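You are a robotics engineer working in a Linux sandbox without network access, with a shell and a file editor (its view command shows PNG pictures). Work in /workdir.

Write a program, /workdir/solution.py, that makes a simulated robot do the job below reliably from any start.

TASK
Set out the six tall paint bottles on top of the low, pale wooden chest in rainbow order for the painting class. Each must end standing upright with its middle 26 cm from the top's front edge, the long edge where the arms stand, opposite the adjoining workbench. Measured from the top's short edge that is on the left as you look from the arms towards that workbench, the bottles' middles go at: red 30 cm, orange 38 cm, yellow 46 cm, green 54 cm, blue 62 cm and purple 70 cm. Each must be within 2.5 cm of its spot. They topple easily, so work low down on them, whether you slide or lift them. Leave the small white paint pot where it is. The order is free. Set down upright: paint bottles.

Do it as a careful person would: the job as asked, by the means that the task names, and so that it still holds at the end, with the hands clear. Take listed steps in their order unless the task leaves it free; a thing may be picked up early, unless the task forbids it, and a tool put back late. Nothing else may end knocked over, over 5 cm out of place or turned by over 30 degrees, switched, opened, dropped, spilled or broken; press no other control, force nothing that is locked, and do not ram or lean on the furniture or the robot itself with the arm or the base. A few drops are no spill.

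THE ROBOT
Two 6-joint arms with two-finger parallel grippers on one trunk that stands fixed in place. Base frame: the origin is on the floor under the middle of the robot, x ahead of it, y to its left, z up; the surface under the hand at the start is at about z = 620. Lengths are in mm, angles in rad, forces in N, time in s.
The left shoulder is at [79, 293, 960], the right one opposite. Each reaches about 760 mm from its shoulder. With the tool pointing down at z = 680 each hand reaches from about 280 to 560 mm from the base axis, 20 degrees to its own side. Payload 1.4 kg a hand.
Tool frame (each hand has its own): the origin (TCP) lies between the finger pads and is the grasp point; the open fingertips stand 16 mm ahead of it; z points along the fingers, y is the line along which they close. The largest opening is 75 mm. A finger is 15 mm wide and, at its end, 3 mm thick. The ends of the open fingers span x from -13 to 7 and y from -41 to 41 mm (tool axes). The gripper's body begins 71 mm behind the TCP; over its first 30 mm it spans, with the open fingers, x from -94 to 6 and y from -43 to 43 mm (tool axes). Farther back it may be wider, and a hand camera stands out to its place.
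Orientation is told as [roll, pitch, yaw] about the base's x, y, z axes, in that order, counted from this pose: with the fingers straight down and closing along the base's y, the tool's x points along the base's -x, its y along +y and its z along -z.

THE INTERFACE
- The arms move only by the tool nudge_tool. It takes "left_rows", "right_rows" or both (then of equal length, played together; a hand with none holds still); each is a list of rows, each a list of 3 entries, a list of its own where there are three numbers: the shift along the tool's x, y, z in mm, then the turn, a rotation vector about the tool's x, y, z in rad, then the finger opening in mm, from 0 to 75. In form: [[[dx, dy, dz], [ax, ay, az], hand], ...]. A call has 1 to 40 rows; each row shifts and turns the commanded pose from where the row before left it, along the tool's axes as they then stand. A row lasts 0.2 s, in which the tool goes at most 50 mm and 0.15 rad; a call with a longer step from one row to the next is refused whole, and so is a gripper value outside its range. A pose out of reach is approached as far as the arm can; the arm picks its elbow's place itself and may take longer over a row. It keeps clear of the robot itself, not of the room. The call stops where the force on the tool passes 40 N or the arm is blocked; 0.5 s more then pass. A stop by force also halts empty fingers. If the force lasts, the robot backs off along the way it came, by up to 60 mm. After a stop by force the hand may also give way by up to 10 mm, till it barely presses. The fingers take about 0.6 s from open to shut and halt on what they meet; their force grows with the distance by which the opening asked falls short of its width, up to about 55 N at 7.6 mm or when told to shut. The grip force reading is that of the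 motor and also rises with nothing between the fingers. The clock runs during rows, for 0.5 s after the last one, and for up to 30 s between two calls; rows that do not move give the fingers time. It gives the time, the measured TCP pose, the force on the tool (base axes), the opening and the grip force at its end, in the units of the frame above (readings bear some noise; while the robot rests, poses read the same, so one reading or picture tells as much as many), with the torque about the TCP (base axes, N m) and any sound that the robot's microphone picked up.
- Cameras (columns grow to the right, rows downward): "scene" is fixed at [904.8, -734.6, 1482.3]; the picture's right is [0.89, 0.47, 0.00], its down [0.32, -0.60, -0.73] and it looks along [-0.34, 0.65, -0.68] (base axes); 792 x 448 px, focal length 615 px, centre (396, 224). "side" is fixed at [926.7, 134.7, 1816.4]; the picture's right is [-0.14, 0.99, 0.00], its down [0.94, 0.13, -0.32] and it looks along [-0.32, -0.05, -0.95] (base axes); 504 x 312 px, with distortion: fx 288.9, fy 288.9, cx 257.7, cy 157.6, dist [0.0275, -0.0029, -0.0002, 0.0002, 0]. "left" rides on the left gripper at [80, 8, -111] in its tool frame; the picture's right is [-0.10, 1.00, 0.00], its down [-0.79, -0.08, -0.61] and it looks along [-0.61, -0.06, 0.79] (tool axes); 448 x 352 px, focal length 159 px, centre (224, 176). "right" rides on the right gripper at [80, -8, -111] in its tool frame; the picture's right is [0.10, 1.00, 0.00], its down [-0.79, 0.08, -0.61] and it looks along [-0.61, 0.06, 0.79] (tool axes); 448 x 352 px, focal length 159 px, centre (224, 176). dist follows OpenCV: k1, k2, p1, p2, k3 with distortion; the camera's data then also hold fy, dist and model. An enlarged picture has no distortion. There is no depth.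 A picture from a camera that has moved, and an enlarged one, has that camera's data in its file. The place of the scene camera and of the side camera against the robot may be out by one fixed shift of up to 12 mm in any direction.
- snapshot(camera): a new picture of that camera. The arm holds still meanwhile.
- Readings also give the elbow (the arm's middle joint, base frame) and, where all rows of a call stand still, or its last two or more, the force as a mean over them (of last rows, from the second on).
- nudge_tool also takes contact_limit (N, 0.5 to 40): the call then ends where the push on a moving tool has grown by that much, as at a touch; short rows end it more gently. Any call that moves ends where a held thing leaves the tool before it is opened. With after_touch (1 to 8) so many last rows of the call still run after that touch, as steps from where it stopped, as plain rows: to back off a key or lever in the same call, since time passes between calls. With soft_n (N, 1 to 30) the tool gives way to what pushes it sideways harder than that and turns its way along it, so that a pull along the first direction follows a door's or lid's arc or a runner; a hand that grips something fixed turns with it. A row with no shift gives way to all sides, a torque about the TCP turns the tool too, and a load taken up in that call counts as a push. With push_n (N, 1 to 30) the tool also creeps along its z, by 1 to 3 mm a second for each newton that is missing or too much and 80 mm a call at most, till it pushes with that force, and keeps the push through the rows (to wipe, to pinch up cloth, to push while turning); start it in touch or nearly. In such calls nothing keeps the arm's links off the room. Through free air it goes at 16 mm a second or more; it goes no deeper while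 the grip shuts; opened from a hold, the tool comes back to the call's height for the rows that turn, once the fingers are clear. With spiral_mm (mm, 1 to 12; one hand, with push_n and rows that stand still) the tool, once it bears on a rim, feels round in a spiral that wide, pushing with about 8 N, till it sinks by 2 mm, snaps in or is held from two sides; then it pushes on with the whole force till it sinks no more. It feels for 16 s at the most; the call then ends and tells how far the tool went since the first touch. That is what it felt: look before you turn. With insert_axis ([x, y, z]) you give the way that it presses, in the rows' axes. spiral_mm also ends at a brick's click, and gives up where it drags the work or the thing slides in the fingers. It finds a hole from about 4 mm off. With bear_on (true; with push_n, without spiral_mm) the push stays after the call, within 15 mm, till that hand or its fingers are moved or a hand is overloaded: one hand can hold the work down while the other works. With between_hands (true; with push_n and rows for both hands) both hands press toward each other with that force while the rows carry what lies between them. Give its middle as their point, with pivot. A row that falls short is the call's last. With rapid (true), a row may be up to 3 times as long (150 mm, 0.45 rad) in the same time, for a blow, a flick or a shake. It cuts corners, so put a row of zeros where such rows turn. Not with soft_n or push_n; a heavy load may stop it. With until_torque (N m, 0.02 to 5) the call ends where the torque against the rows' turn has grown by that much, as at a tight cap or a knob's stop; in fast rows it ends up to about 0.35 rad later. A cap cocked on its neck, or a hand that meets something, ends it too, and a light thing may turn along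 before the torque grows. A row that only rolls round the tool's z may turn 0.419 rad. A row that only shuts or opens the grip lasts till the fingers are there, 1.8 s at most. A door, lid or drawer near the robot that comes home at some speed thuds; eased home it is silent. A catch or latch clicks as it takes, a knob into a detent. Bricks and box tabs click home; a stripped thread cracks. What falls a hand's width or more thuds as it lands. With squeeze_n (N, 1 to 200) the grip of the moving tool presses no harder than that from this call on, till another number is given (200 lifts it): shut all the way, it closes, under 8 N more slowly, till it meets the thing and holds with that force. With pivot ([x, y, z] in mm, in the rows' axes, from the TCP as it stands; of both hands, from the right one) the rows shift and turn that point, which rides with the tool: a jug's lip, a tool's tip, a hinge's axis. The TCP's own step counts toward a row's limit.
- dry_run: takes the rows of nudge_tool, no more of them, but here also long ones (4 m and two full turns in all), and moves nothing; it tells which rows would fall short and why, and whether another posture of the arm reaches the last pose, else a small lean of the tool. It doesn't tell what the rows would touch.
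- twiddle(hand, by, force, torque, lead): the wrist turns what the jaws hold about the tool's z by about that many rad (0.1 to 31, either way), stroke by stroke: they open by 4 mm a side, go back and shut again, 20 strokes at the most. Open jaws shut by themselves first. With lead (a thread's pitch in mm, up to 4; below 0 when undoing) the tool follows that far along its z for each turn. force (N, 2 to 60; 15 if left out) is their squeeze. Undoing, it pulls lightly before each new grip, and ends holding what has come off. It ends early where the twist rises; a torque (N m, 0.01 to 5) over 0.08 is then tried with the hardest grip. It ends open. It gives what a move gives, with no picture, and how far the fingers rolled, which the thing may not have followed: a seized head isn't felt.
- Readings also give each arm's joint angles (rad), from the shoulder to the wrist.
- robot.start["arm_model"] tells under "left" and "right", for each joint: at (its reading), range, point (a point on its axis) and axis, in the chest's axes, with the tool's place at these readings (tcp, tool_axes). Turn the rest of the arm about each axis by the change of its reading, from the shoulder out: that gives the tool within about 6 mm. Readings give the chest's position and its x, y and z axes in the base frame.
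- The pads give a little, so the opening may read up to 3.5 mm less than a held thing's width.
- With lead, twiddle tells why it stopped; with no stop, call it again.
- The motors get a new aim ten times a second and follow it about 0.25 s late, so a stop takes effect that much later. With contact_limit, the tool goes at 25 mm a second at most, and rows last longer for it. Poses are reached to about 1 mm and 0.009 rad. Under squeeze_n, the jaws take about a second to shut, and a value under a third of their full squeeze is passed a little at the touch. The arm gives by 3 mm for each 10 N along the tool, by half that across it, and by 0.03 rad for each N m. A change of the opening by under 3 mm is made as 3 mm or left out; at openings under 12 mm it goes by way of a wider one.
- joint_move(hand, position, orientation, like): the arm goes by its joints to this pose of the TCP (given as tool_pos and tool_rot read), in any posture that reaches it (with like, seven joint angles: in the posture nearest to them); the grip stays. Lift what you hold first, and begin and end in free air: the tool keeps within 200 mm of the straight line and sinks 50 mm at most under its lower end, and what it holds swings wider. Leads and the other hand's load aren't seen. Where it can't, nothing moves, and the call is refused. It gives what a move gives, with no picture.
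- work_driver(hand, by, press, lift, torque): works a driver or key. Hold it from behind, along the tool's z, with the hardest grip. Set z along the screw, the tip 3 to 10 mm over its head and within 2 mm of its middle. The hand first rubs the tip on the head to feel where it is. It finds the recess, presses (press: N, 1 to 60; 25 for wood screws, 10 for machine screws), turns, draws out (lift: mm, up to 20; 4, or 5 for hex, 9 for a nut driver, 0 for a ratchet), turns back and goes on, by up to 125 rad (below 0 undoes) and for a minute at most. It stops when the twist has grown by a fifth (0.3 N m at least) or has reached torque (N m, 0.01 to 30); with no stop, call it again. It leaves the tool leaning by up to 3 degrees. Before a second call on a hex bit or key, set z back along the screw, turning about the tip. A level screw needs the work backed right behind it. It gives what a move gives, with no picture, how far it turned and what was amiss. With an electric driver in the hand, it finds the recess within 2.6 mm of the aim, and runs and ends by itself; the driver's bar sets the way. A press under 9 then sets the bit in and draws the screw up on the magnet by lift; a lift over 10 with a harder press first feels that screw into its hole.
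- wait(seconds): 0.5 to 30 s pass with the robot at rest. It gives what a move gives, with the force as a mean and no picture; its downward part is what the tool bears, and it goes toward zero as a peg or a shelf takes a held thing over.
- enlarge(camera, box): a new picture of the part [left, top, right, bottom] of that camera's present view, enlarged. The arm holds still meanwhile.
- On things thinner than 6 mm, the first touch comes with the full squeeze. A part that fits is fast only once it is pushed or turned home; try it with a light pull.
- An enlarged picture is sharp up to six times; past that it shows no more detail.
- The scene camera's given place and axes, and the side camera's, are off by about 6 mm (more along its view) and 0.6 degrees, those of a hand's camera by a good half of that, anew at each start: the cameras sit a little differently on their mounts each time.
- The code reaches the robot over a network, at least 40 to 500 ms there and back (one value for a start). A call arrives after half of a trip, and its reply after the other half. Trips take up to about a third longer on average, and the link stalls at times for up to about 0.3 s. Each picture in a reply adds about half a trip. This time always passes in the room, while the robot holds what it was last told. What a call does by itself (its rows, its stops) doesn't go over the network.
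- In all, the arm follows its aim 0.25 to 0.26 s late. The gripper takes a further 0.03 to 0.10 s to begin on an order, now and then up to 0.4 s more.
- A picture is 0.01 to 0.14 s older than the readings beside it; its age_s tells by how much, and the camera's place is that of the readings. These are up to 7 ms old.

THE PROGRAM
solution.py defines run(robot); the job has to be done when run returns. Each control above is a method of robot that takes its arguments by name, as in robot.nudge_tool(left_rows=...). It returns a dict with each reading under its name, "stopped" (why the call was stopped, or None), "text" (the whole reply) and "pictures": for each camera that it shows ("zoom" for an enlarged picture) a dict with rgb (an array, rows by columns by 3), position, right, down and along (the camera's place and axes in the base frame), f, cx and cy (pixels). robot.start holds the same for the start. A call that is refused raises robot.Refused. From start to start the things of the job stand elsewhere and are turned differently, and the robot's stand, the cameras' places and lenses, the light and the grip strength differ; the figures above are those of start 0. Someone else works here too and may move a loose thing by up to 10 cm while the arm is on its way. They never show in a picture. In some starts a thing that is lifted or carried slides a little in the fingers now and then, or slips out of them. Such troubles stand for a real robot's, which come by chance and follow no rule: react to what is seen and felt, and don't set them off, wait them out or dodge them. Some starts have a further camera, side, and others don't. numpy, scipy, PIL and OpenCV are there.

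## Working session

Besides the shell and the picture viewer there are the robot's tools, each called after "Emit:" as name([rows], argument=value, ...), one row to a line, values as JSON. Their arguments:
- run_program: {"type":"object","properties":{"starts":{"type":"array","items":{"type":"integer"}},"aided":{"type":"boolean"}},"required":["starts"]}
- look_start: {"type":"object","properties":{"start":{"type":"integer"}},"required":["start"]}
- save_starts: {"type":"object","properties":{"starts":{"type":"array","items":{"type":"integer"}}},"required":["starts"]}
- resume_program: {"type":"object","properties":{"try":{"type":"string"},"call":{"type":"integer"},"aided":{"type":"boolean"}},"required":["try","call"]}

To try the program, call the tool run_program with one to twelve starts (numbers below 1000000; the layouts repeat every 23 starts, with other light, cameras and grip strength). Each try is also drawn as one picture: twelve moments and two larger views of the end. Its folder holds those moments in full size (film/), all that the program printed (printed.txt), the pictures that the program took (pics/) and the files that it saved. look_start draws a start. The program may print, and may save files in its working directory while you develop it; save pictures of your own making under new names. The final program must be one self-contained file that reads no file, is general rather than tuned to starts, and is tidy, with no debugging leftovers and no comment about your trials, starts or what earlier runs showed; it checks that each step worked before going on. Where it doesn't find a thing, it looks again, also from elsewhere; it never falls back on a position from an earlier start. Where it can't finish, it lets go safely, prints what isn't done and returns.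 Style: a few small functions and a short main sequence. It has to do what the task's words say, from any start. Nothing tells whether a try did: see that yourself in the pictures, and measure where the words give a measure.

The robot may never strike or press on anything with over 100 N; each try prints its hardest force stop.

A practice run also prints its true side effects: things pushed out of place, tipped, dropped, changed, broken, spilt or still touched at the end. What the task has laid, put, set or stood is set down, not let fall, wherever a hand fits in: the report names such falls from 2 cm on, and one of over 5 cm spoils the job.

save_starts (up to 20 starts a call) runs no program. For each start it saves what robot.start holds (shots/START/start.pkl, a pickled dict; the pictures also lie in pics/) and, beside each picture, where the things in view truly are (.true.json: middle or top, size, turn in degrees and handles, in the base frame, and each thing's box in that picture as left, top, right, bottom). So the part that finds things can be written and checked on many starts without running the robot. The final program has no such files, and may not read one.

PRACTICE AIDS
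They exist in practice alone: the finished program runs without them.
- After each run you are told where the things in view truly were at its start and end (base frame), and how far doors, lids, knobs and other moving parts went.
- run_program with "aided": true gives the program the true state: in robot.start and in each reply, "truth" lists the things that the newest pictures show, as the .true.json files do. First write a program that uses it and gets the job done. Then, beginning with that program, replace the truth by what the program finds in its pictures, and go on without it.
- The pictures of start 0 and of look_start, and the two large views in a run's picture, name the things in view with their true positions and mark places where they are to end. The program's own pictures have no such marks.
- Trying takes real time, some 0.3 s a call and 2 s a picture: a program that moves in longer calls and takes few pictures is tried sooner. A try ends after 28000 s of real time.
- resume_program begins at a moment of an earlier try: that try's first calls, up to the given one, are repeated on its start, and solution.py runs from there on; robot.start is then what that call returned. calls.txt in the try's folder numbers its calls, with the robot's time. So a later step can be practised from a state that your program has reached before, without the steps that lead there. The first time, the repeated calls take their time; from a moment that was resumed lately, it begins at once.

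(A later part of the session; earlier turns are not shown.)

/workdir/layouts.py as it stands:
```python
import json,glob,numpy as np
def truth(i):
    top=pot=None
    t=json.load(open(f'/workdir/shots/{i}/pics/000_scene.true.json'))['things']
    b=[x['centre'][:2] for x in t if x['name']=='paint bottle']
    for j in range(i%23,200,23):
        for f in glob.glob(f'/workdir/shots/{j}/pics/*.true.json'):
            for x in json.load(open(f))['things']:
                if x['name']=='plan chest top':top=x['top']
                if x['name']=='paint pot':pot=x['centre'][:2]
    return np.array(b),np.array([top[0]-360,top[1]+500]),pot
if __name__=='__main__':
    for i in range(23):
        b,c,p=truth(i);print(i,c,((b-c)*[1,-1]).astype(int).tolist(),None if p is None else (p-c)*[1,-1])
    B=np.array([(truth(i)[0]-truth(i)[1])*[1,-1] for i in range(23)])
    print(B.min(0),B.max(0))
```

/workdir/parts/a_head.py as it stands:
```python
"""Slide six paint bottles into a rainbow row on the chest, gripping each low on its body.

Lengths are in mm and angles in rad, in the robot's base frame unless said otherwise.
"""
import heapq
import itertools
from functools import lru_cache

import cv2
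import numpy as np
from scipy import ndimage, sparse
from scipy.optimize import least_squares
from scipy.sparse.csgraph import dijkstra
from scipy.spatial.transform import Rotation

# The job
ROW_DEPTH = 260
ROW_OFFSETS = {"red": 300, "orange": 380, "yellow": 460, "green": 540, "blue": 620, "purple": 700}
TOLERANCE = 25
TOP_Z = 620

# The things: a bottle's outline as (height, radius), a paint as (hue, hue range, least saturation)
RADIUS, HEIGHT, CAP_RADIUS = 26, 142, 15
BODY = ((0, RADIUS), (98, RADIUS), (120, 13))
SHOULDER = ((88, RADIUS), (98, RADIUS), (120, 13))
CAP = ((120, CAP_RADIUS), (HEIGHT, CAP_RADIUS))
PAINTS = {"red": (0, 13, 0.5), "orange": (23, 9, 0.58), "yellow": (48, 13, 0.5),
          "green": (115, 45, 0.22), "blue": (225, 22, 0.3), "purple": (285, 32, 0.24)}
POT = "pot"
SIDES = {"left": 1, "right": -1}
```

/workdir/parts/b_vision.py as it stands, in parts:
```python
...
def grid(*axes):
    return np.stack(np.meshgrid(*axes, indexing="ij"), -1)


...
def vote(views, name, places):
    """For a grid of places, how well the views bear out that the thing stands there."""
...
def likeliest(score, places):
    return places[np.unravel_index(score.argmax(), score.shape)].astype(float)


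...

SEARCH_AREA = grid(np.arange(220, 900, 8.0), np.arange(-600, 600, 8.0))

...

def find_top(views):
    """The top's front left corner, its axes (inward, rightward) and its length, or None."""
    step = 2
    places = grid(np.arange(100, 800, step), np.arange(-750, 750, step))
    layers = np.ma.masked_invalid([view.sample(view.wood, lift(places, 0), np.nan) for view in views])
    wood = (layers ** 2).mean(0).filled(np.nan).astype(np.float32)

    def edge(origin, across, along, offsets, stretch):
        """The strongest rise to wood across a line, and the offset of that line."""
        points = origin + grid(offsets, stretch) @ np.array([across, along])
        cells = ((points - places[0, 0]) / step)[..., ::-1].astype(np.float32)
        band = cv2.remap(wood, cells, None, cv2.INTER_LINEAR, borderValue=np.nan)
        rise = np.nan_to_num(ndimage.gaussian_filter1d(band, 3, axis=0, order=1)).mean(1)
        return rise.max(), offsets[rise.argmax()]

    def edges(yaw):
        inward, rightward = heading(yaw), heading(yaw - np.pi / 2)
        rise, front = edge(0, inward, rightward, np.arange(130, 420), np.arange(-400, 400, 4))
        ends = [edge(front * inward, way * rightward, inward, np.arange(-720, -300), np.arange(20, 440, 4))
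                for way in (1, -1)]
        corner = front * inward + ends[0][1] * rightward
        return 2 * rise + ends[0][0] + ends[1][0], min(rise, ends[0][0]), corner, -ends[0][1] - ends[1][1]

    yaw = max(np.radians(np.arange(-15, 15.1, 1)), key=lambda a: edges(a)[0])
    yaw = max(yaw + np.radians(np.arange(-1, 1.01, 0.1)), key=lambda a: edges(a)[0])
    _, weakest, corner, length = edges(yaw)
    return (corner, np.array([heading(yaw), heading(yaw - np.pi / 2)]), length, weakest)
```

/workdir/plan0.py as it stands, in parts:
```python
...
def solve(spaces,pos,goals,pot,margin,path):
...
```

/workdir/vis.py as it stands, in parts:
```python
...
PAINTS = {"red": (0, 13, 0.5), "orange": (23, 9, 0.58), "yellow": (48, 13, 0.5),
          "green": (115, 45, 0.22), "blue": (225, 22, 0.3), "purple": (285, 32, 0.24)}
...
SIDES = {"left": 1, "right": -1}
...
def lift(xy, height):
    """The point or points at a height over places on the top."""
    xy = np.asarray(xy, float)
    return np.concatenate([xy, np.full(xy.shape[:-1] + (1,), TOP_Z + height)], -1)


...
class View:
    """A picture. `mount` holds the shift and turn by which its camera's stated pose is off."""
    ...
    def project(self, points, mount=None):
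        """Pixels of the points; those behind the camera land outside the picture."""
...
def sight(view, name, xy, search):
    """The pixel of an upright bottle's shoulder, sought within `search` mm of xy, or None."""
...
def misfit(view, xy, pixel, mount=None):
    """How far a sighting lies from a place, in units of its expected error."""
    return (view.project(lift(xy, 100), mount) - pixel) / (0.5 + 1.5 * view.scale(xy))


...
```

```bash
cd /workdir; cat > diag.py <<'E'
from vis import *
import pickle,sys,time,glob
from layouts import truth
np.set_printoptions(precision=1,suppress=True,linewidth=170)
ims=[]
for i in [13,2,1]:
    shots,_=pickle.load(open(f'runs/007_start{i}/shots.pkl','rb'));b,co,pot=truth(i%23);b=b.astype(float)
    for cam in SIDES:
        m=np.zeros(6);V=[(tag,View(n,c,m)) for tag,n,c in shots if n==cam]
        for search,soft in ((100,6),(50,2),(20,1)):
            S=[(tag,v,p,sight(v,n,p,search)) for tag,v in V for n,p in zip(PAINTS,b)];S=[s for s in S if s[3] is not None]
            m[:]=least_squares(lambda e:np.concatenate([misfit(v,p,px,e) for _,v,p,px in S]+[e/[12,12,12,.08,.08,.08]]),m,loss='cauchy',f_scale=soft,x_scale='jac').x
        print(i,cam,m[:3],np.degrees(m[3:]))
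        for tag,v in V:
            print('   ',tag,v.picture['age_s'],*[f'{px.astype(int)}{px-v.project(lift(p,100))}' for t,_,p,px in S if t==tag])
E
python3 diag.py
```

```text
13 left [10.4 -7.1  3.9] [ 0.2 -1.5  1.2]
    start 0.019 [120  84][-2.7 -0.2] [206 212][-2.7 -0.2] [224 134][-2.9 -0.2] [ 60 127][-5.4 -0.3] [ 72 178][-5.5  0.8]
    0 0.022 [182 137][-2.   1.7] [ 74 145][-3.1  2.7]
    1 0.039 [105 128][-1.2 -3.7] [229 111][ 0.1 -3.2]
    3 0.03 [189 174][ 1.  -0.5] [320 150][-0.1  1.1] [218 139][ 1.7 -0.3] [214 189][-0.2  0.4] [245 193][-0.2  1.4] [296 183][0.6 0.6]
    4 0.019 [85 93][3.9 3.1] [241 125][-2.2  3.7] [216  81][-0.   5.9] [ 92 128][0.1 5.2] [132 138][-0.9  3.3] [189 141][-1.7  3.3]
    5 0.035 [124 190][ 1.1 -2. ] [234 200][ 0.7 -0.2] [168 166][ 1.3 -1.4] [214 228][-0.2 -0.1]
    end 0.017 [124 190][ 1.1 -1.9] [234 200][ 0.7 -0.2] [168 166][ 1.3 -1.5] [214 228][-0.2 -0.1]
13 right [ -1.2 -20.4 -14.3] [-2.2  2.2 -0.6]
    start 0.035 [310  97][ 6.8 -3.5] [216 122][6.3 0.3] [185 176][7.6 5.5]
    0 0.031 [311 139][9.1 8.8] [146  63][13.3  3.9] [209 141][8.2 9.1]
    1 0.022 [178 117][10.1 -9.7] [219 148][ 9.5 -4.9]
    3 0.019 [262 156][ 2.8 -8.2] [141 166][-0.1 -0.1] [218 175][ 2.5 -5. ] [258 118][  0.4 -11. ] [185  83][ -7.4 -12.4] [ 72 110][-8.5 -0.4]
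    4 0.021 [338  84][ 0.2 -0.1] [314 131][2.3 7. ] [220  55][-1.5  5.2] [140  85][ 0.7 12.7]
    5 0.04 [221 210][-0.2 -0.2] [290 139][-2.9 -9.3] [234 137][-5.1 -7.3] [183 178][-3.1  1. ]
    end 0.045 [221 210][-0.2 -0.1] [290 139][-2.9 -9.3] [234 137][-5.1 -7.3] [183 178][-3.1  1. ]
2 left [ -4.7 -28.6  -3.1] [-0.3 -1.   2.9]
    start 0.023 [177 166][-12.   -4.4]
    0 0.024 [108 122][-8.8 -0.4]
    1 0.037
    3 0.031 [261 192][ 0.6 -0.1]
    4 0.041 [117 133][-0.   1.3] [196 138][0.1 5.5] [152 122][0.5 2.8] [102 144][1.1 0.6] [ 67 153][-0.2 -0.6] [148 149][-0.6  4. ]
    5 0.022 [204 211][ 0.3 -3.9] [160 197][-1.  -7.4]
    end 0.029 [204 212][ 0.3 -3.8] [160 197][-1.  -7.5]
2 right [-15.7  12.4 -12.8] [ 0.6  4.1 -1.5]
    start 0.021 [262 161][3.6 6.8] [310 174][6.4 7.6] [200 155][0.8 5.1] [100 125][0.1 3.9] [197 205][1.  5.6]
    0 0.037 [270 109][7. 9.] [155  91][4.8 6.3]
    1 0.04 [202 103][ 4.3 -2.3] [309 114][11.7  1.5] [246  46][ 6.9 -6.2] [187 138][ 4.1 -2.6] [164 162][ 6.2 -3.2] [237 155][ 6.2 -0.6]
    3 0.034 [239 136][-0.8  0.2] [161 147][-1.3  0.4] [224 159][ 0.8 -0.4] [255  82][-0.5 -1.8] [146  67][-9.3 -0.4]
    4 0.044 [241  78][-0.2 12.4] [219 121][2.5 8.1] [281 108][3.5 9.5] [129  80][0.2 9.3]
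    5 0.035 [282 160][-0.3  0. ] [231 191][-0.6  0.1] [273 122][-0.8 -1. ] [213 142][-2.8  0.1]
    end 0.05 [282 160][-0.1  0.2] [231 191][-0.5  0.2] [273 122][-0.8 -0.9] [213 142][-2.8  0.2]
1 left [-3.6 -1.4  2.5] [-0.6 -0.2  2.3]
    start 0.072 [211  68][-0.6 -0.5] [249 202][-0.   0.1] [276  42][ 0.7 -0.8] [ 78 123][ 0.7 -0.9] [ 23 151][ 4.3 -2.8] [203 198][ 0.2 -0.8]
    0 0.084 [250 116][1.  1.4] [197 108][1.4 1.3]
    1 0.095 [277 102][1.2 7.6] [175 155][1.9 3.4] [292 128][2.  8.2] [149 127][3.6 3.5]
    3 0.088 [174 137][-2.9  2.3] [324  99][-4.5 -0.3] [142 107][-4.8  3.8] [215 175][0.  1.4] [228 187][-0.7  1.4] [289 139][-2.9  0.1]
    4 0.072 [287  92][ 0.3 -2.4] [120 106][-0.1 -0.1] [111 126][1.2 0.3] [238 104][ 0.2 -2.1]
    5 0.076 [133 152][-2.   0.2] [239 167][-1.6 -0.6] [124 122][-2.6  1.3] [216 186][-1.3 -1. ]
    end 0.098 [133 152][-2.1  0.2] [239 167][-1.6 -0.6] [124 122][-2.6  1.3] [216 186][-1.3 -1. ]
1 right [ 15.4  21.3 -21.5] [ 1.4 -1.7 -0.2]
    start 0.085 [378 117][-1.  -0.4] [327 205][-7.4 -3.4] [421 113][-3.3 -0.1] [264 128][-2.1 -0.7] [196 137][-7.5 -0.6]
    0 0.07 [385 108][-4.3  1.7] [338  99][-0.1  1.3]
    1 0.095 [209  86][ 1.8 12. ] [202 141][-1.  10.2]
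    3 0.091 [244 182][ 2.  -0.4] [247 151][7.1 1.4] [246 106][13.1  0.6]
    4 0.095 [362 106][ 2.9 -0.5] [268 126][-3.8 -6.1] [382 116][0.4 1.2] [276  68][ 7.  -6.8] [177  34][ -0.5 -13.6] [253 117][-2.7 -7. ]
    5 0.075 [315 206][0.7 0.2] [300 172][6.3 0.9] [281 138][ 9.3 -0.7] [248 206][ 0.  -3.9]
    end 0.078 [315 206][0.4 0.2] [300 172][6.1 0.8] [281 138][ 9.2 -0.7] [248 206][-0.1 -4. ]
```

```bash
cd /workdir; python3 - <<'E'
s=open('parts/b_vision.py').read()
a=s.index('SEARCH_AREA = ');b=s.index('def find_top')
s=s[:a]+'''def robust_fit(errors, x, softness):
    """Make the errors small, discounting wild ones. Each unknown is expected within about 1 of 0."""
    error = errors(x)
    slope = np.array([errors(x + 0.01 * unit) - error for unit in np.eye(len(x))]).T / 0.01
    step = np.zeros(len(x))
    for width in softness * np.geomspace(8, 1, 12):
        weighted = slope.T / (1 + ((error + slope @ step) / width) ** 2)
        step = -np.linalg.solve(weighted @ slope + np.eye(len(x)), weighted @ error + x)
    return x + step


SEARCH_AREA = grid(np.arange(220, 900, 8.0), np.arange(-600, 600, 8.0))


def calibrate(views, mounts):
    """Fit the cameras' mounts and the bottles' places so that all views agree on them."""
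    spread = np.array([[6] * 3 + [0.04] * 3 if camera in SIDES else [10] * 3 + [0.008] * 3 for camera in mounts])
    for search, softness in ((100, 4), (50, 2), (20, 1), (12, 1)):
        places = np.array([likeliest(vote(views, name, SEARCH_AREA), SEARCH_AREA) for name in PAINTS])
        sightings = [(view, i, sight(view, name, places[i], search))
                     for view in views for i, name in enumerate(PAINTS)]

        def errors(x):
            trial = dict(zip(mounts, x[:spread.size].reshape(-1, 6) * spread))
            xy = places + 100 * x[spread.size:].reshape(-1, 2)
            return np.ravel([misfit(view, xy[i], pixel, trial[view.camera])
                             for view, i, pixel in sightings if pixel is not None])

        start = np.append(np.array(list(mounts.values())) / spread, np.zeros(places.size))
        fit = robust_fit(errors, start, softness)
        for mount, fitted in zip(mounts.values(), fit[:spread.size].reshape(-1, 6) * spread):
            mount[:] = fitted


def pinpoint(views, name, xy):
    """Refine a bottle's place; gives it with the number of views that agree."""
    for search in (25, 10):
        sightings = [(view, sight(view, name, xy, search)) for view in views]
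        sightings = [(view, pixel) for view, pixel in sightings if pixel is not None]
        xy = xy + 20 * robust_fit(lambda x: np.ravel([misfit(view, xy + 20 * x, pixel) for view, pixel in sightings]),
                                  np.zeros(2), 1)
    return xy, sum(np.linalg.norm(misfit(view, xy, pixel)) < 3 for view, pixel in sightings)


'''+s[b:]
open('parts/b_vision.py','w').write(s)
E
sed -i '/least_squares/d' parts/a_head.py; cat parts/a_head.py parts/b_vision.py > vis.py; python3 evalvis.py 'runs/007_start*/shots.pkl'
```

```text
0 err [4.1 5.2 5.2 4.  3.3 4.4] mean [-4.2  0.5] [11, 14, 7, 12, 14, 16] sc12[4.4 5.7] ri29[ 5.  32.4] le27[ 5.8 26.6] si12[4.8 5.2] top [-6.6 -2.5] 0.6 986 0.023 pot [772.  96.] None 10.1 [1.1 2.8 0.5]
1 err [7.2 3.9 7.3 5.9 8.3 4.8] mean [-5.8 -0.2] [10, 10, 9, 5, 5, 10] sc11[7.  9.3] ri24[20.  45.2] le30[ 8.7 30.6] si10[ 4.7 41.5] top [-8.3  5.2] 0.3 1054 0.023 pot [780.  88.] None 9.1 [1.1 3.1 0.6]
10 err [7.  8.2 7.6 6.7 7.4 7.4] mean [6.3 3.6] [7, 9, 6, 7, 9, 11] sc12[7.1 8.3] ri19[ 8.4 20.2] le21[17.2 67.8] si12[7.  8.1] top [12.8 11.4] -0.6 1008 0.01 pot [788. 152.] None 6.8 [1.2 3.  0.6]
13 err [14.1 15.2  8.5 16.7 19.  20.1] mean [12.6 -8.6] [6, 10, 7, 9, 9, 10] sc11[16.1 18.5] ri25[24.3 75.3] le26[16.2 44. ] si8[17.5 18.4] top [ 19. -17.] -0.0 1006 0.019 pot [796. -88.] None 6.6 [1.2 3.1 0.5]
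14 err [ 9.9 10.8 12.   7.4  5.5  7.5] mean [-7.3 -3.8] [10, 11, 7, 10, 11, 13] sc12[ 8.8 12.1] ri26[ 8.2 15.1] le23[13.1 39.2] si10[ 7.8 11. ] top [ -9.  -11.6] 0.6 973 0.034 pot [764. 136.] [780.0, 138.0] 9.7 [1.1 2.8 0.5]
16 err [ 4.4  8.9  4.3  9.3 12.8 14.1] mean [8.  3.3] [10, 10, 6, 9, 6, 8] sc12[ 8.2 15.2] ri29[14.  60.4] le20[ 8.3 28.5] si2[14.6 14.8] top [-13.7  27.8] 1.9 1018 0.014 pot [ 788. -120.] None 9.8 [1.1 3.  0.6]
2 err [ 7.8 13.4  9.3  9.9  9.9 12.7] mean [9.3 2.5] [8, 6, 2, 8, 6, 9] sc10[10.5 12.1] ri29[12.5 65.6] le11[21.7 38.8] si2[ 9.3 11.7] top [10.2 27.9] 0.2 1036 0.012 pot [ 796. -136.] None 7.2 [1.2 3.1 0.6]
21 err [ 8.2 11.8  6.7  7.6  6.8 11.1] mean [8.3 2. ] [10, 12, 7, 7, 8, 7] sc10[ 9.3 11.3] ri26[17.8 62.1] le23[12.6 40.3] si11[ 9.1 11.9] top [13.5 20.8] -0.5 981 0.022 pot [ 788. -160.] None 7.6 [1.2 3.1 0.6]
22 err [7.  7.9 4.7 5.  3.8 7.9] mean [2.2 5.4] [10, 11, 6, 9, 7, 10] sc12[6.  8.2] ri32[10.1 42.9] le19[ 9.6 32.7] si1[3.1 3.1] top [-0.5 -4.5] 0.3 971 0.032 pot [ 836. -192.] None 7.5 [1.2 3.1 0.5]
3 err [7.4 2.7 7.7 5.7 5.6 3.7] mean [-1.3  5.2] [11, 6, 7, 9, 10, 12] sc12[6.4 7.2] ri25[ 7.5 26.7] le24[10.9 46.6] si10[4.6 6.2] top [-3.6 14.2] 0.3 1001 0.015 pot [780. 184.] [780.0, 183.0] 6.6 [1.1 2.9 0.5]
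5 err [6.7 6.6 6.8 9.5 7.2 6.7] mean [-6.6 -2.6] [6, 12, 7, 9, 7, 10] sc12[ 6.4 10.8] ri29[ 9.7 50.6] le19[16.1 53.6] si9[ 7.3 10.8] top [-17.3  23.6] 0.9 1037 0.016 pot [ 772. -168.] [780.0, -171.0] 7.6 [1.1 3.  0.6]
8 err [5.8 4.3 5.2 7.1 6.1 2.2] mean [-4.  2.] [13, 12, 6, 9, 9, 14] sc12[5.2 8.5] ri25[ 8. 24.] le26[ 6.7 17.7] si8[4.  5.3] top [-1.6 12.9] -0.5 1019 0.026 pot [780.  48.] None 9.9 [1.1 2.9 0.6]
```

```bash
cd /workdir && cat parts/a_head.py parts/b_vision.py
```

```text
"""Slide six paint bottles into a rainbow row on the chest, gripping each low on its body.

Lengths are in mm and angles in rad, in the robot's base frame unless said otherwise.
"""
import heapq
import itertools
from functools import lru_cache

import cv2
import numpy as np
from scipy import ndimage, sparse
from scipy.sparse.csgraph import dijkstra
from scipy.spatial.transform import Rotation

# The job
ROW_DEPTH = 260
ROW_OFFSETS = {"red": 300, "orange": 380, "yellow": 460, "green": 540, "blue": 620, "purple": 700}
TOLERANCE = 25
TOP_Z = 620

# The things: a bottle's outline as (height, radius), a paint as (hue, hue range, least saturation)
RADIUS, HEIGHT, CAP_RADIUS = 26, 142, 15
BODY = ((0, RADIUS), (98, RADIUS), (120, 13))
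SHOULDER = ((88, RADIUS), (98, RADIUS), (120, 13))
CAP = ((120, CAP_RADIUS), (HEIGHT, CAP_RADIUS))
PAINTS = {"red": (0, 13, 0.5), "orange": (23, 9, 0.58), "yellow": (48, 13, 0.5),
          "green": (115, 45, 0.22), "blue": (225, 22, 0.3), "purple": (285, 32, 0.24)}
POT = "pot"
SIDES = {"left": 1, "right": -1}


# ---------------------------------------------------------------- seeing

def lift(xy, height):
    """The point or points at a height over places on the top."""
    xy = np.asarray(xy, float)
    return np.concatenate([xy, np.full(xy.shape[:-1] + (1,), TOP_Z + height)], -1)


def grid(*axes):
    return np.stack(np.meshgrid(*axes, indexing="ij"), -1)


def heading(yaw):
    return np.stack([np.cos(yaw), np.sin(yaw)], -1)


class View:
    """A picture. `mount` holds the shift and turn by which its camera's stated pose is off."""

    def __init__(self, camera, picture, mount):
        self.camera, self.picture, self.mount = camera, picture, mount
        rgb = cv2.GaussianBlur(picture["rgb"].astype(np.float32) / 255, (3, 3), 0.6)
        hue, saturation, value = cv2.split(cv2.cvtColor(rgb, cv2.COLOR_RGB2HSV))
        middle = lift(grid(np.arange(330, 850, 15), np.arange(-400, 400, 15)), 0)
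        seen = self.sample(rgb, middle, 0).reshape(-1, 3)
        seen = seen[seen.max(1) > 0.4]
        wood = np.median(seen if len(seen) else rgb.reshape(-1, 3), axis=0)
        tint = np.clip(saturation * wood.max() / max(np.ptp(wood), 0.05), 0, 1)
        self.wood = np.where(value > 0.55 * wood.max(), tint, np.nan).astype(np.float32)
        self.cover = {POT: np.nan_to_num(1 - self.wood)}
        for name, (tone, spread, least) in PAINTS.items():
            pure = ((abs((hue - tone + 180) % 360 - 180) < spread)
                    & (saturation > least) & (saturation * value > 0.06))
            self.cover[name] = paint_cover(rgb, pure, wood)

    def project(self, points, mount=None):
        """Pixels of the points; those behind the camera land outside the picture."""
        pic, mount = self.picture, self.mount if mount is None else mount
        axes = np.array([pic["right"], pic["down"], pic["along"]])
        local = ((points - pic["position"]) @ axes.T - mount[:3]) @ Rotation.from_rotvec(mount[3:]).as_matrix()
        ray = np.where(local[..., 2:] > 10, local[..., :2] / np.maximum(local[..., 2:], 10), 3).clip(-3, 3)
        k1, k2 = pic.get("dist", (0, 0))[:2]
        r2 = np.minimum((ray ** 2).sum(-1, keepdims=True), 3)
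        return (ray * (1 + k1 * r2 + k2 * r2 ** 2) * [pic["f"], pic.get("fy", pic["f"])]
                + [pic["cx"] - 0.5, pic["cy"] - 0.5])

    def sample(self, image, points, outside):
        pixels = self.project(points).astype(np.float32)
        return cv2.remap(image, pixels, None, cv2.INTER_LINEAR, borderValue=outside)

    def scale(self, xy):
        """Pixels to the millimetre at a bottle's shoulder."""
        return self.picture["f"] / np.linalg.norm(lift(xy, 100) - self.picture["position"])


def paint_cover(rgb, pure, wood):
    """The share of each pixel that a paint covers, from the pixels that show it pure."""
    weight = cv2.blur(pure.astype(np.float32), (5, 5))
    paint = cv2.blur(rgb * pure[..., None], (5, 5)) / np.maximum(weight, 0.01)[..., None] - wood
    share = ((rgb - wood) * paint).sum(-1) / np.maximum((paint ** 2).sum(-1), 1e-3)
    return (share.clip(0, 1) * (weight > 0.02)).astype(np.float32)


def vote(views, name, places):
    """For a grid of places, how well the views bear out that the thing stands there."""
    inside, around = ((0, 60), (0, 108), (-14, 92), (14, 92)), ((-44, 92), (44, 92))
    if name == POT:
        inside, around = ((0, 20), (0, 50), (-14, 40), (14, 40)), ((-40, 30), (40, 30), (0, -45))
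    score = 0
    for view in views:
        ray = places - view.picture["position"][:2]
        across = heading(np.arctan2(ray[..., 1], ray[..., 0]) + np.pi / 2)
        shown = [np.mean([view.sample(view.cover[name], lift(places + side * across, height), 0)
                          for side, height in probes], axis=0) for probes in (inside, around)]
        score = score + np.maximum(shown[0] - shown[1], 0)
    return ndimage.gaussian_filter(score, 0.8)


def likeliest(score, places):
    return places[np.unravel_index(score.argmax(), score.shape)].astype(float)


def outline(view, xy, profile):
    """The pixels round a bottle's part."""
    circle = heading(np.linspace(0, 2 * np.pi, 24, endpoint=False))
    points = np.concatenate([lift(xy + radius * circle, height) for height, radius in profile])
    return cv2.convexHull(view.project(points).astype(np.float32))[:, 0]


def fill(polygon, size):
    fine = np.zeros(4 * size[::-1], np.uint8)
    cv2.fillConvexPoly(fine, np.round(4 * polygon + 1.5).astype(np.int32), 255)
    return cv2.resize(fine, tuple(size), interpolation=cv2.INTER_AREA).astype(np.float32) / 255


def sight(view, name, xy, search):
    """The pixel of an upright bottle's shoulder, sought within `search` mm of xy, or None."""
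    shoulder = outline(view, xy, SHOULDER)
    frame = np.array(view.wood.shape[::-1])
    rim, slack = int(2 + 8 * view.scale(xy)), int(2 + search * view.scale(xy))
    corner = np.floor(shoulder.min(0)).astype(int) - rim
    size = np.ceil(shoulder.max(0)).astype(int) + rim - corner + 1
    if (corner + size < 0).any() or (corner > frame).any() or (size > frame).any():
        return None
    bare = 1 - fill(outline(view, xy, CAP) - corner, size)
    painted = fill(shoulder - corner, size) * bare
    if painted.sum() < 12:
        return None
    template = (painted - 1 + fill(outline(view, xy, BODY) - corner, size) * bare) / painted.sum()
    shift = np.float32([[1, 0, slack - corner[0]], [0, 1, slack - corner[1]]])
    patch = cv2.warpAffine(view.cover[name], shift, tuple(size + 2 * slack))
    match = cv2.matchTemplate(patch, template, cv2.TM_CCORR)
    best = match.max()
    found = np.array(ndimage.center_of_mass(np.maximum(match - best + 0.05, 0))[::-1]) - slack
    if best < 0.62 or (shoulder + found < 0).any() or (shoulder + found > frame - 1).any():
        return None
    return view.project(lift(xy, 100)) + found


def misfit(view, xy, pixel, mount=None):
    """How far a sighting lies from a place, in units of its expected error."""
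    return (view.project(lift(xy, 100), mount) - pixel) / (0.5 + 1.5 * view.scale(xy))


def robust_fit(errors, x, softness):
    """Make the errors small, discounting wild ones. Each unknown is expected within about 1 of 0."""
    error = errors(x)
    slope = np.array([errors(x + 0.01 * unit) - error for unit in np.eye(len(x))]).T / 0.01
    step = np.zeros(len(x))
    for width in softness * np.geomspace(8, 1, 12):
        weighted = slope.T / (1 + ((error + slope @ step) / width) ** 2)
        step = -np.linalg.solve(weighted @ slope + np.eye(len(x)), weighted @ error + x)
    return x + step


SEARCH_AREA = grid(np.arange(220, 900, 8.0), np.arange(-600, 600, 8.0))


def calibrate(views, mounts):
    """Fit the cameras' mounts and the bottles' places so that all views agree on them."""
    spread = np.array([[6] * 3 + [0.04] * 3 if camera in SIDES else [10] * 3 + [0.008] * 3 for camera in mounts])
    for search, softness in ((100, 4), (50, 2), (20, 1), (12, 1)):
        places = np.array([likeliest(vote(views, name, SEARCH_AREA), SEARCH_AREA) for name in PAINTS])
        sightings = [(view, i, sight(view, name, places[i], search))
                     for view in views for i, name in enumerate(PAINTS)]

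        def errors(x):
            trial = dict(zip(mounts, x[:spread.size].reshape(-1, 6) * spread))
            xy = places + 100 * x[spread.size:].reshape(-1, 2)
            return np.ravel([misfit(view, xy[i], pixel, trial[view.camera])
                             for view, i, pixel in sightings if pixel is not None])

        start = np.append(np.array(list(mounts.values())) / spread, np.zeros(places.size))
        fit = robust_fit(errors, start, softness)
        for mount, fitted in zip(mounts.values(), fit[:spread.size].reshape(-1, 6) * spread):
            mount[:] = fitted


def pinpoint(views, name, xy):
    """Refine a bottle's place; gives it with the number of views that agree."""
    for search in (25, 10):
        sightings = [(view, sight(view, name, xy, search)) for view in views]
        sightings = [(view, pixel) for view, pixel in sightings if pixel is not None]
        xy = xy + 20 * robust_fit(lambda x: np.ravel([misfit(view, xy + 20 * x, pixel) for view, pixel in sightings]),
                                  np.zeros(2), 1)
    return xy, sum(np.linalg.norm(misfit(view, xy, pixel)) < 3 for view, pixel in sightings)


def find_top(views):
    """The top's front left corner, its axes (inward, rightward) and its length, or None."""
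    step = 2
    places = grid(np.arange(100, 800, step), np.arange(-750, 750, step))
    layers = np.ma.masked_invalid([view.sample(view.wood, lift(places, 0), np.nan) for view in views])
    wood = (layers ** 2).mean(0).filled(np.nan).astype(np.float32)

    def edge(origin, across, along, offsets, stretch):
        """The strongest rise to wood across a line, and the offset of that line."""
        points = origin + grid(offsets, stretch) @ np.array([across, along])
        cells = ((points - places[0, 0]) / step)[..., ::-1].astype(np.float32)
        band = cv2.remap(wood, cells, None, cv2.INTER_LINEAR, borderValue=np.nan)
        rise = np.nan_to_num(ndimage.gaussian_filter1d(band, 3, axis=0, order=1)).mean(1)
        return rise.max(), offsets[rise.argmax()]

    def edges(yaw):
        inward, rightward = heading(yaw), heading(yaw - np.pi / 2)
        rise, front = edge(0, inward, rightward, np.arange(130, 420), np.arange(-400, 400, 4))
        ends = [edge(front * inward, way * rightward, inward, np.arange(-720, -300), np.arange(20, 440, 4))
                for way in (1, -1)]
        corner = front * inward + ends[0][1] * rightward
        return 2 * rise + ends[0][0] + ends[1][0], min(rise, ends[0][0]), corner, -ends[0][1] - ends[1][1]

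    yaw = max(np.radians(np.arange(-15, 15.1, 1)), key=lambda a: edges(a)[0])
    yaw = max(yaw + np.radians(np.arange(-1, 1.01, 0.1)), key=lambda a: edges(a)[0])
    _, weakest, corner, length = edges(yaw)
    return (corner, np.array([heading(yaw), heading(yaw - np.pi / 2)]), length, weakest)
```

```bash
cd /workdir && cat diag.py evalvis.py boxfit.py kin.py layouts.py ovl.py; ls; ls runs
```

```text
from vis import *
import pickle,sys,time,glob
from layouts import truth
np.set_printoptions(precision=1,suppress=True,linewidth=170)
ims=[]
for i in [13,2,1]:
    shots,_=pickle.load(open(f'runs/007_start{i}/shots.pkl','rb'));b,co,pot=truth(i%23);b=b.astype(float)
    for cam in SIDES:
        m=np.zeros(6);V=[(tag,View(n,c,m)) for tag,n,c in shots if n==cam]
        for search,soft in ((100,6),(50,2),(20,1)):
            S=[(tag,v,p,sight(v,n,p,search)) for tag,v in V for n,p in zip(PAINTS,b)];S=[s for s in S if s[3] is not None]
            m[:]=least_squares(lambda e:np.concatenate([misfit(v,p,px,e) for _,v,p,px in S]+[e/[12,12,12,.08,.08,.08]]),m,loss='cauchy',f_scale=soft,x_scale='jac').x
        print(i,cam,m[:3],np.degrees(m[3:]))
        for tag,v in V:
            print('   ',tag,v.picture['age_s'],*[f'{px.astype(int)}{px-v.project(lift(p,100))}' for t,_,p,px in S if t==tag])
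from vis import *
import pickle,sys,time,glob
from layouts import truth
np.set_printoptions(precision=1,suppress=True,linewidth=170)
for f in sorted(glob.glob(sys.argv[1])):
    i=int(f.split('start')[1].split('/')[0])
    shots,_=pickle.load(open(f,'rb'));b,co,pot=truth(i%23)
    t=time.time()
    mounts={n:np.zeros(6) for _,n,_ in shots}
    V=[View(n,c,mounts[n]) for tag,n,c in shots];t1=time.time()
    calibrate(V,mounts);t2=time.time()
    R=[pinpoint(V,n,likeliest(vote(V,n,SEARCH_AREA),SEARCH_AREA)) for n in PAINTS]
    E=np.array([r[0] for r in R])-b
    per={}
    for cam in mounts:
        e=[pinpoint([v],n,p.astype(float)) for v in V if v.camera==cam for n,p in zip(PAINTS,b)]
        d=[np.linalg.norm(x[0]-p) for x,p in zip(e,list(b)*20) if x[1]]
        per[cam[:2]]=(len(d),np.percentile(d,[50,100]) if d else None)
    t3=time.time();top=find_top([v for v in V if v.camera in SIDES]);t4=time.time()
    s=vote(V,POT,SEARCH_AREA)
    print(i,'err',np.hypot(*E.T),'mean',E.mean(0),[int(r[1]) for r in R],*[f'{k}{v[0]}{v[1]}' for k,v in per.items()],'top',top[0]-co,np.degrees(top[1][0,1]).round(1),top[2],top[3].round(3),'pot',likeliest(s,SEARCH_AREA),pot,s.max().round(1),np.array([t1-t,t2-t1,t4-t3]))
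from vis0 import *
import json
np.set_printoptions(precision=2,suppress=True,linewidth=150)
ALL=np.vstack([ring(0,26),ring(100,26),ring(142,15)])
def boxfit(i,n,c,free=False):
    t=[x for x in json.load(open(f'shots/{i}/pics/000_{n}.true.json'))['things'] if x['name'] in('paint bottle','paint pot') and 'box' in x]
    def res(e):
        out=[]
        for x in t:
            u,_=proj(c,(ALL if 'bottle' in x['name'] else np.vstack([ring(0,24),ring(52,24)]))+[*x['centre'][:2],0],e[:8]);u=u+.5
            out+=list(np.r_[u.min(0)-e[8],u.max(0)+e[8]]-x['box']-[.5]*4*np.array(1)*0)
        return np.r_[out,e[:8]/[15,15,15,.07,.07,.07,.05 if free else 1e-4,.02 if free else 1e-4]*.4,e[8]]
    e=np.zeros(9)
    for sc in (5,2,.7):r=least_squares(res,e,loss='cauchy',f_scale=sc,x_scale=[1,1,1,.01,.01,.01,.01,.01,1]);e=r.x
    return e,np.median(abs(r.fun[:-9])),len(t)
if __name__=='__main__':
  for free in (False,True):
    out={}
    for i in range(40):
        s=pickle.load(open(f'shots/{i}/start.pkl','rb'))
        for n,c in s['pictures'].items():
            e,m,k=boxfit(i,n,c,free)
            out.setdefault(n,[]).append(np.r_[e[:3],np.degrees(e[3:6]),e[6:8]*100,e[8],m,k])
            if i<3 and not free:print(i,n,out[n][-1])
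    for n,v in out.items():print(n,np.mean(v,0),np.std(v,0),np.abs(v).max(0),sep='\n   ')
import numpy as np
from scipy.spatial.transform import Rotation as Rot
R0=np.diag([-1.,1,-1])
def rot(rpy): return Rot.from_euler('xyz',rpy).as_matrix()@R0
def rpy(R): return Rot.from_matrix(R@R0).as_euler('xyz')
def fk(m,q,chest=np.array([0,0,960.])):
    R=np.eye(3);t=np.zeros(3);pts=[]
    for i in range(7):
        a=np.array(m['axis'][i]);p=np.array(m['point'][i])
        pts.append(R@p+t+chest)
        if not a.any(): continue
        Ri=Rot.from_rotvec(a/np.linalg.norm(a)*(q[i]-m['at'][i])).as_matrix()
        t=t+R@(p-Ri@p);R=R@Ri
    return R@np.array(m['tcp'])+t+chest,R@np.array(m['tool_axes']).T,np.array(pts)

SIDE={'left':1,'right':-1}
def ik(hand,p,R):
    """returns joints (n,6), reach slack"""
    p=np.asarray(p,float);x,y,z=R[...,:,0],R[...,:,1],R[...,:,2]
    W=p-44*x-166.3*z-np.array([60,300*SIDE[hand],960.])
    az=np.arctan2(W[...,1],W[...,0]);c,s=np.cos(az),np.sin(az)
    fw=lambda v:v[...,0]*c+v[...,1]*s
    lat=lambda v:-v[...,0]*s+v[...,1]*c
    dip=np.arctan2(-z[...,2],fw(z))
    swing=np.arcsin(np.clip(lat(z),-1,1))
    roll=np.arctan2(-(x[...,2]*np.cos(dip)+fw(x)*np.sin(dip))*0+ (fw(y)*np.sin(dip)+y[...,2]*np.cos(dip)),-(fw(x)*np.sin(dip)+x[...,2]*np.cos(dip)))
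    r=fw(W)-20-74*np.cos(dip);h=W[...,2]+74*np.sin(dip)
    d=np.hypot(r,h);L1,L2=264,252.2
    a=np.arccos(np.clip((L1**2+d**2-L2**2)/(2*L1*d),-1,1))
    b=np.arccos(np.clip((L1**2+L2**2-d**2)/(2*L1*L2),-1,1))
    q2=np.pi/2-np.arctan2(h,r)-a
    q4=np.pi-b+0.2402
    q5=dip-(q2+q4-np.pi/2)
    return np.stack([-SIDE[hand]*az,q2,q4,q5,np.pi/2+SIDE[hand]*swing,-SIDE[hand]*roll],-1),L1+L2-d
import json,glob,numpy as np
def truth(i):
    top=pot=None
    t=json.load(open(f'/workdir/shots/{i}/pics/000_scene.true.json'))['things']
    b=[x['centre'][:2] for x in t if x['name']=='paint bottle']
    for j in range(i%23,200,23):
        for f in glob.glob(f'/workdir/shots/{j}/pics/*.true.json'):
            for x in json.load(open(f))['things']:
                if x['name']=='plan chest top':top=x['top']
                if x['name']=='paint pot':pot=x['centre'][:2]
    return np.array(b),np.array([top[0]-360,top[1]+500]),pot
if __name__=='__main__':
    for i in range(23):
        b,c,p=truth(i);print(i,c,((b-c)*[1,-1]).astype(int).tolist(),None if p is None else (p-c)*[1,-1])
    B=np.array([(truth(i)[0]-truth(i)[1])*[1,-1] for i in range(23)])
    print(B.min(0),B.max(0))
import pickle,numpy as np,cv2
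from layouts import truth
def proj(c,P):
    d=P-c['position'];z=d@c['along'];return np.stack([c['cx']+c['f']*(d@c['right'])/z,c['cy']+c['f']*(d@c['down'])/z],-1),z
def draw(c,b,co,S=1.6):
    im=cv2.resize(c['rgb'],None,fx=S,fy=S,interpolation=cv2.INTER_CUBIC)
    t=np.linspace(0,6.283,24)
    for p in b:
        for z,r in [(0,26),(100,26),(142,15)]:
            u,d=proj(c,np.c_[p[0]+r*np.cos(t),p[1]+r*np.sin(t),620+z+0*t])
            if (d>10).all():cv2.polylines(im,[(u*S).astype('i4')],True,(0,255,255))
    for a,e in [((0,0),(0,-1000)),((0,0),(720,0)),((0,-1000),(720,-1000)),((720,0),(720,-1000))]:
        u,d=proj(c,np.c_[co+np.linspace(a,e,60),np.full(60,620)])
        for q in u[d>10]:cv2.circle(im,(q*S).astype(int).clip(-999,9999),1,(255,0,0),-1)
    return im
if __name__=='__main__':
    S=pickle.load(open('runs/005_start0/shots.pkl','rb'));b,co,_=truth(0)
    print({k:v for k,v in S[4][1].items() if k!='rgb'})
    s=pickle.load(open('shots/0/start.pkl','rb'))
    ims=[draw(c,b,co) for c in [s['pictures']['left'],s['pictures']['right'],S[1][1],S[4][1]]]
    cv2.imwrite('m0.png',np.vstack([np.hstack(ims[i:i+2]) for i in range(0,len(ims),2)])[:,:,::-1])
boxfit.py
cstat.py
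diag.py
evalvis.py
grid.py
kin.py
layouts.py
m0.png
m1.png
m2.png
m3.png
ovl.py
parts
pics
plan0.py
prof.py
reach.py
runs
shots
solution.py
start0
summ.py
tri.py
vis.py
vis0.py
003_start22
004_start3
005_start0
006_start23
007_start0
007_start1
007_start10
007_start13
007_start14
007_start16
007_start2
007_start21
007_start22
007_start3
007_start5
007_start8
```

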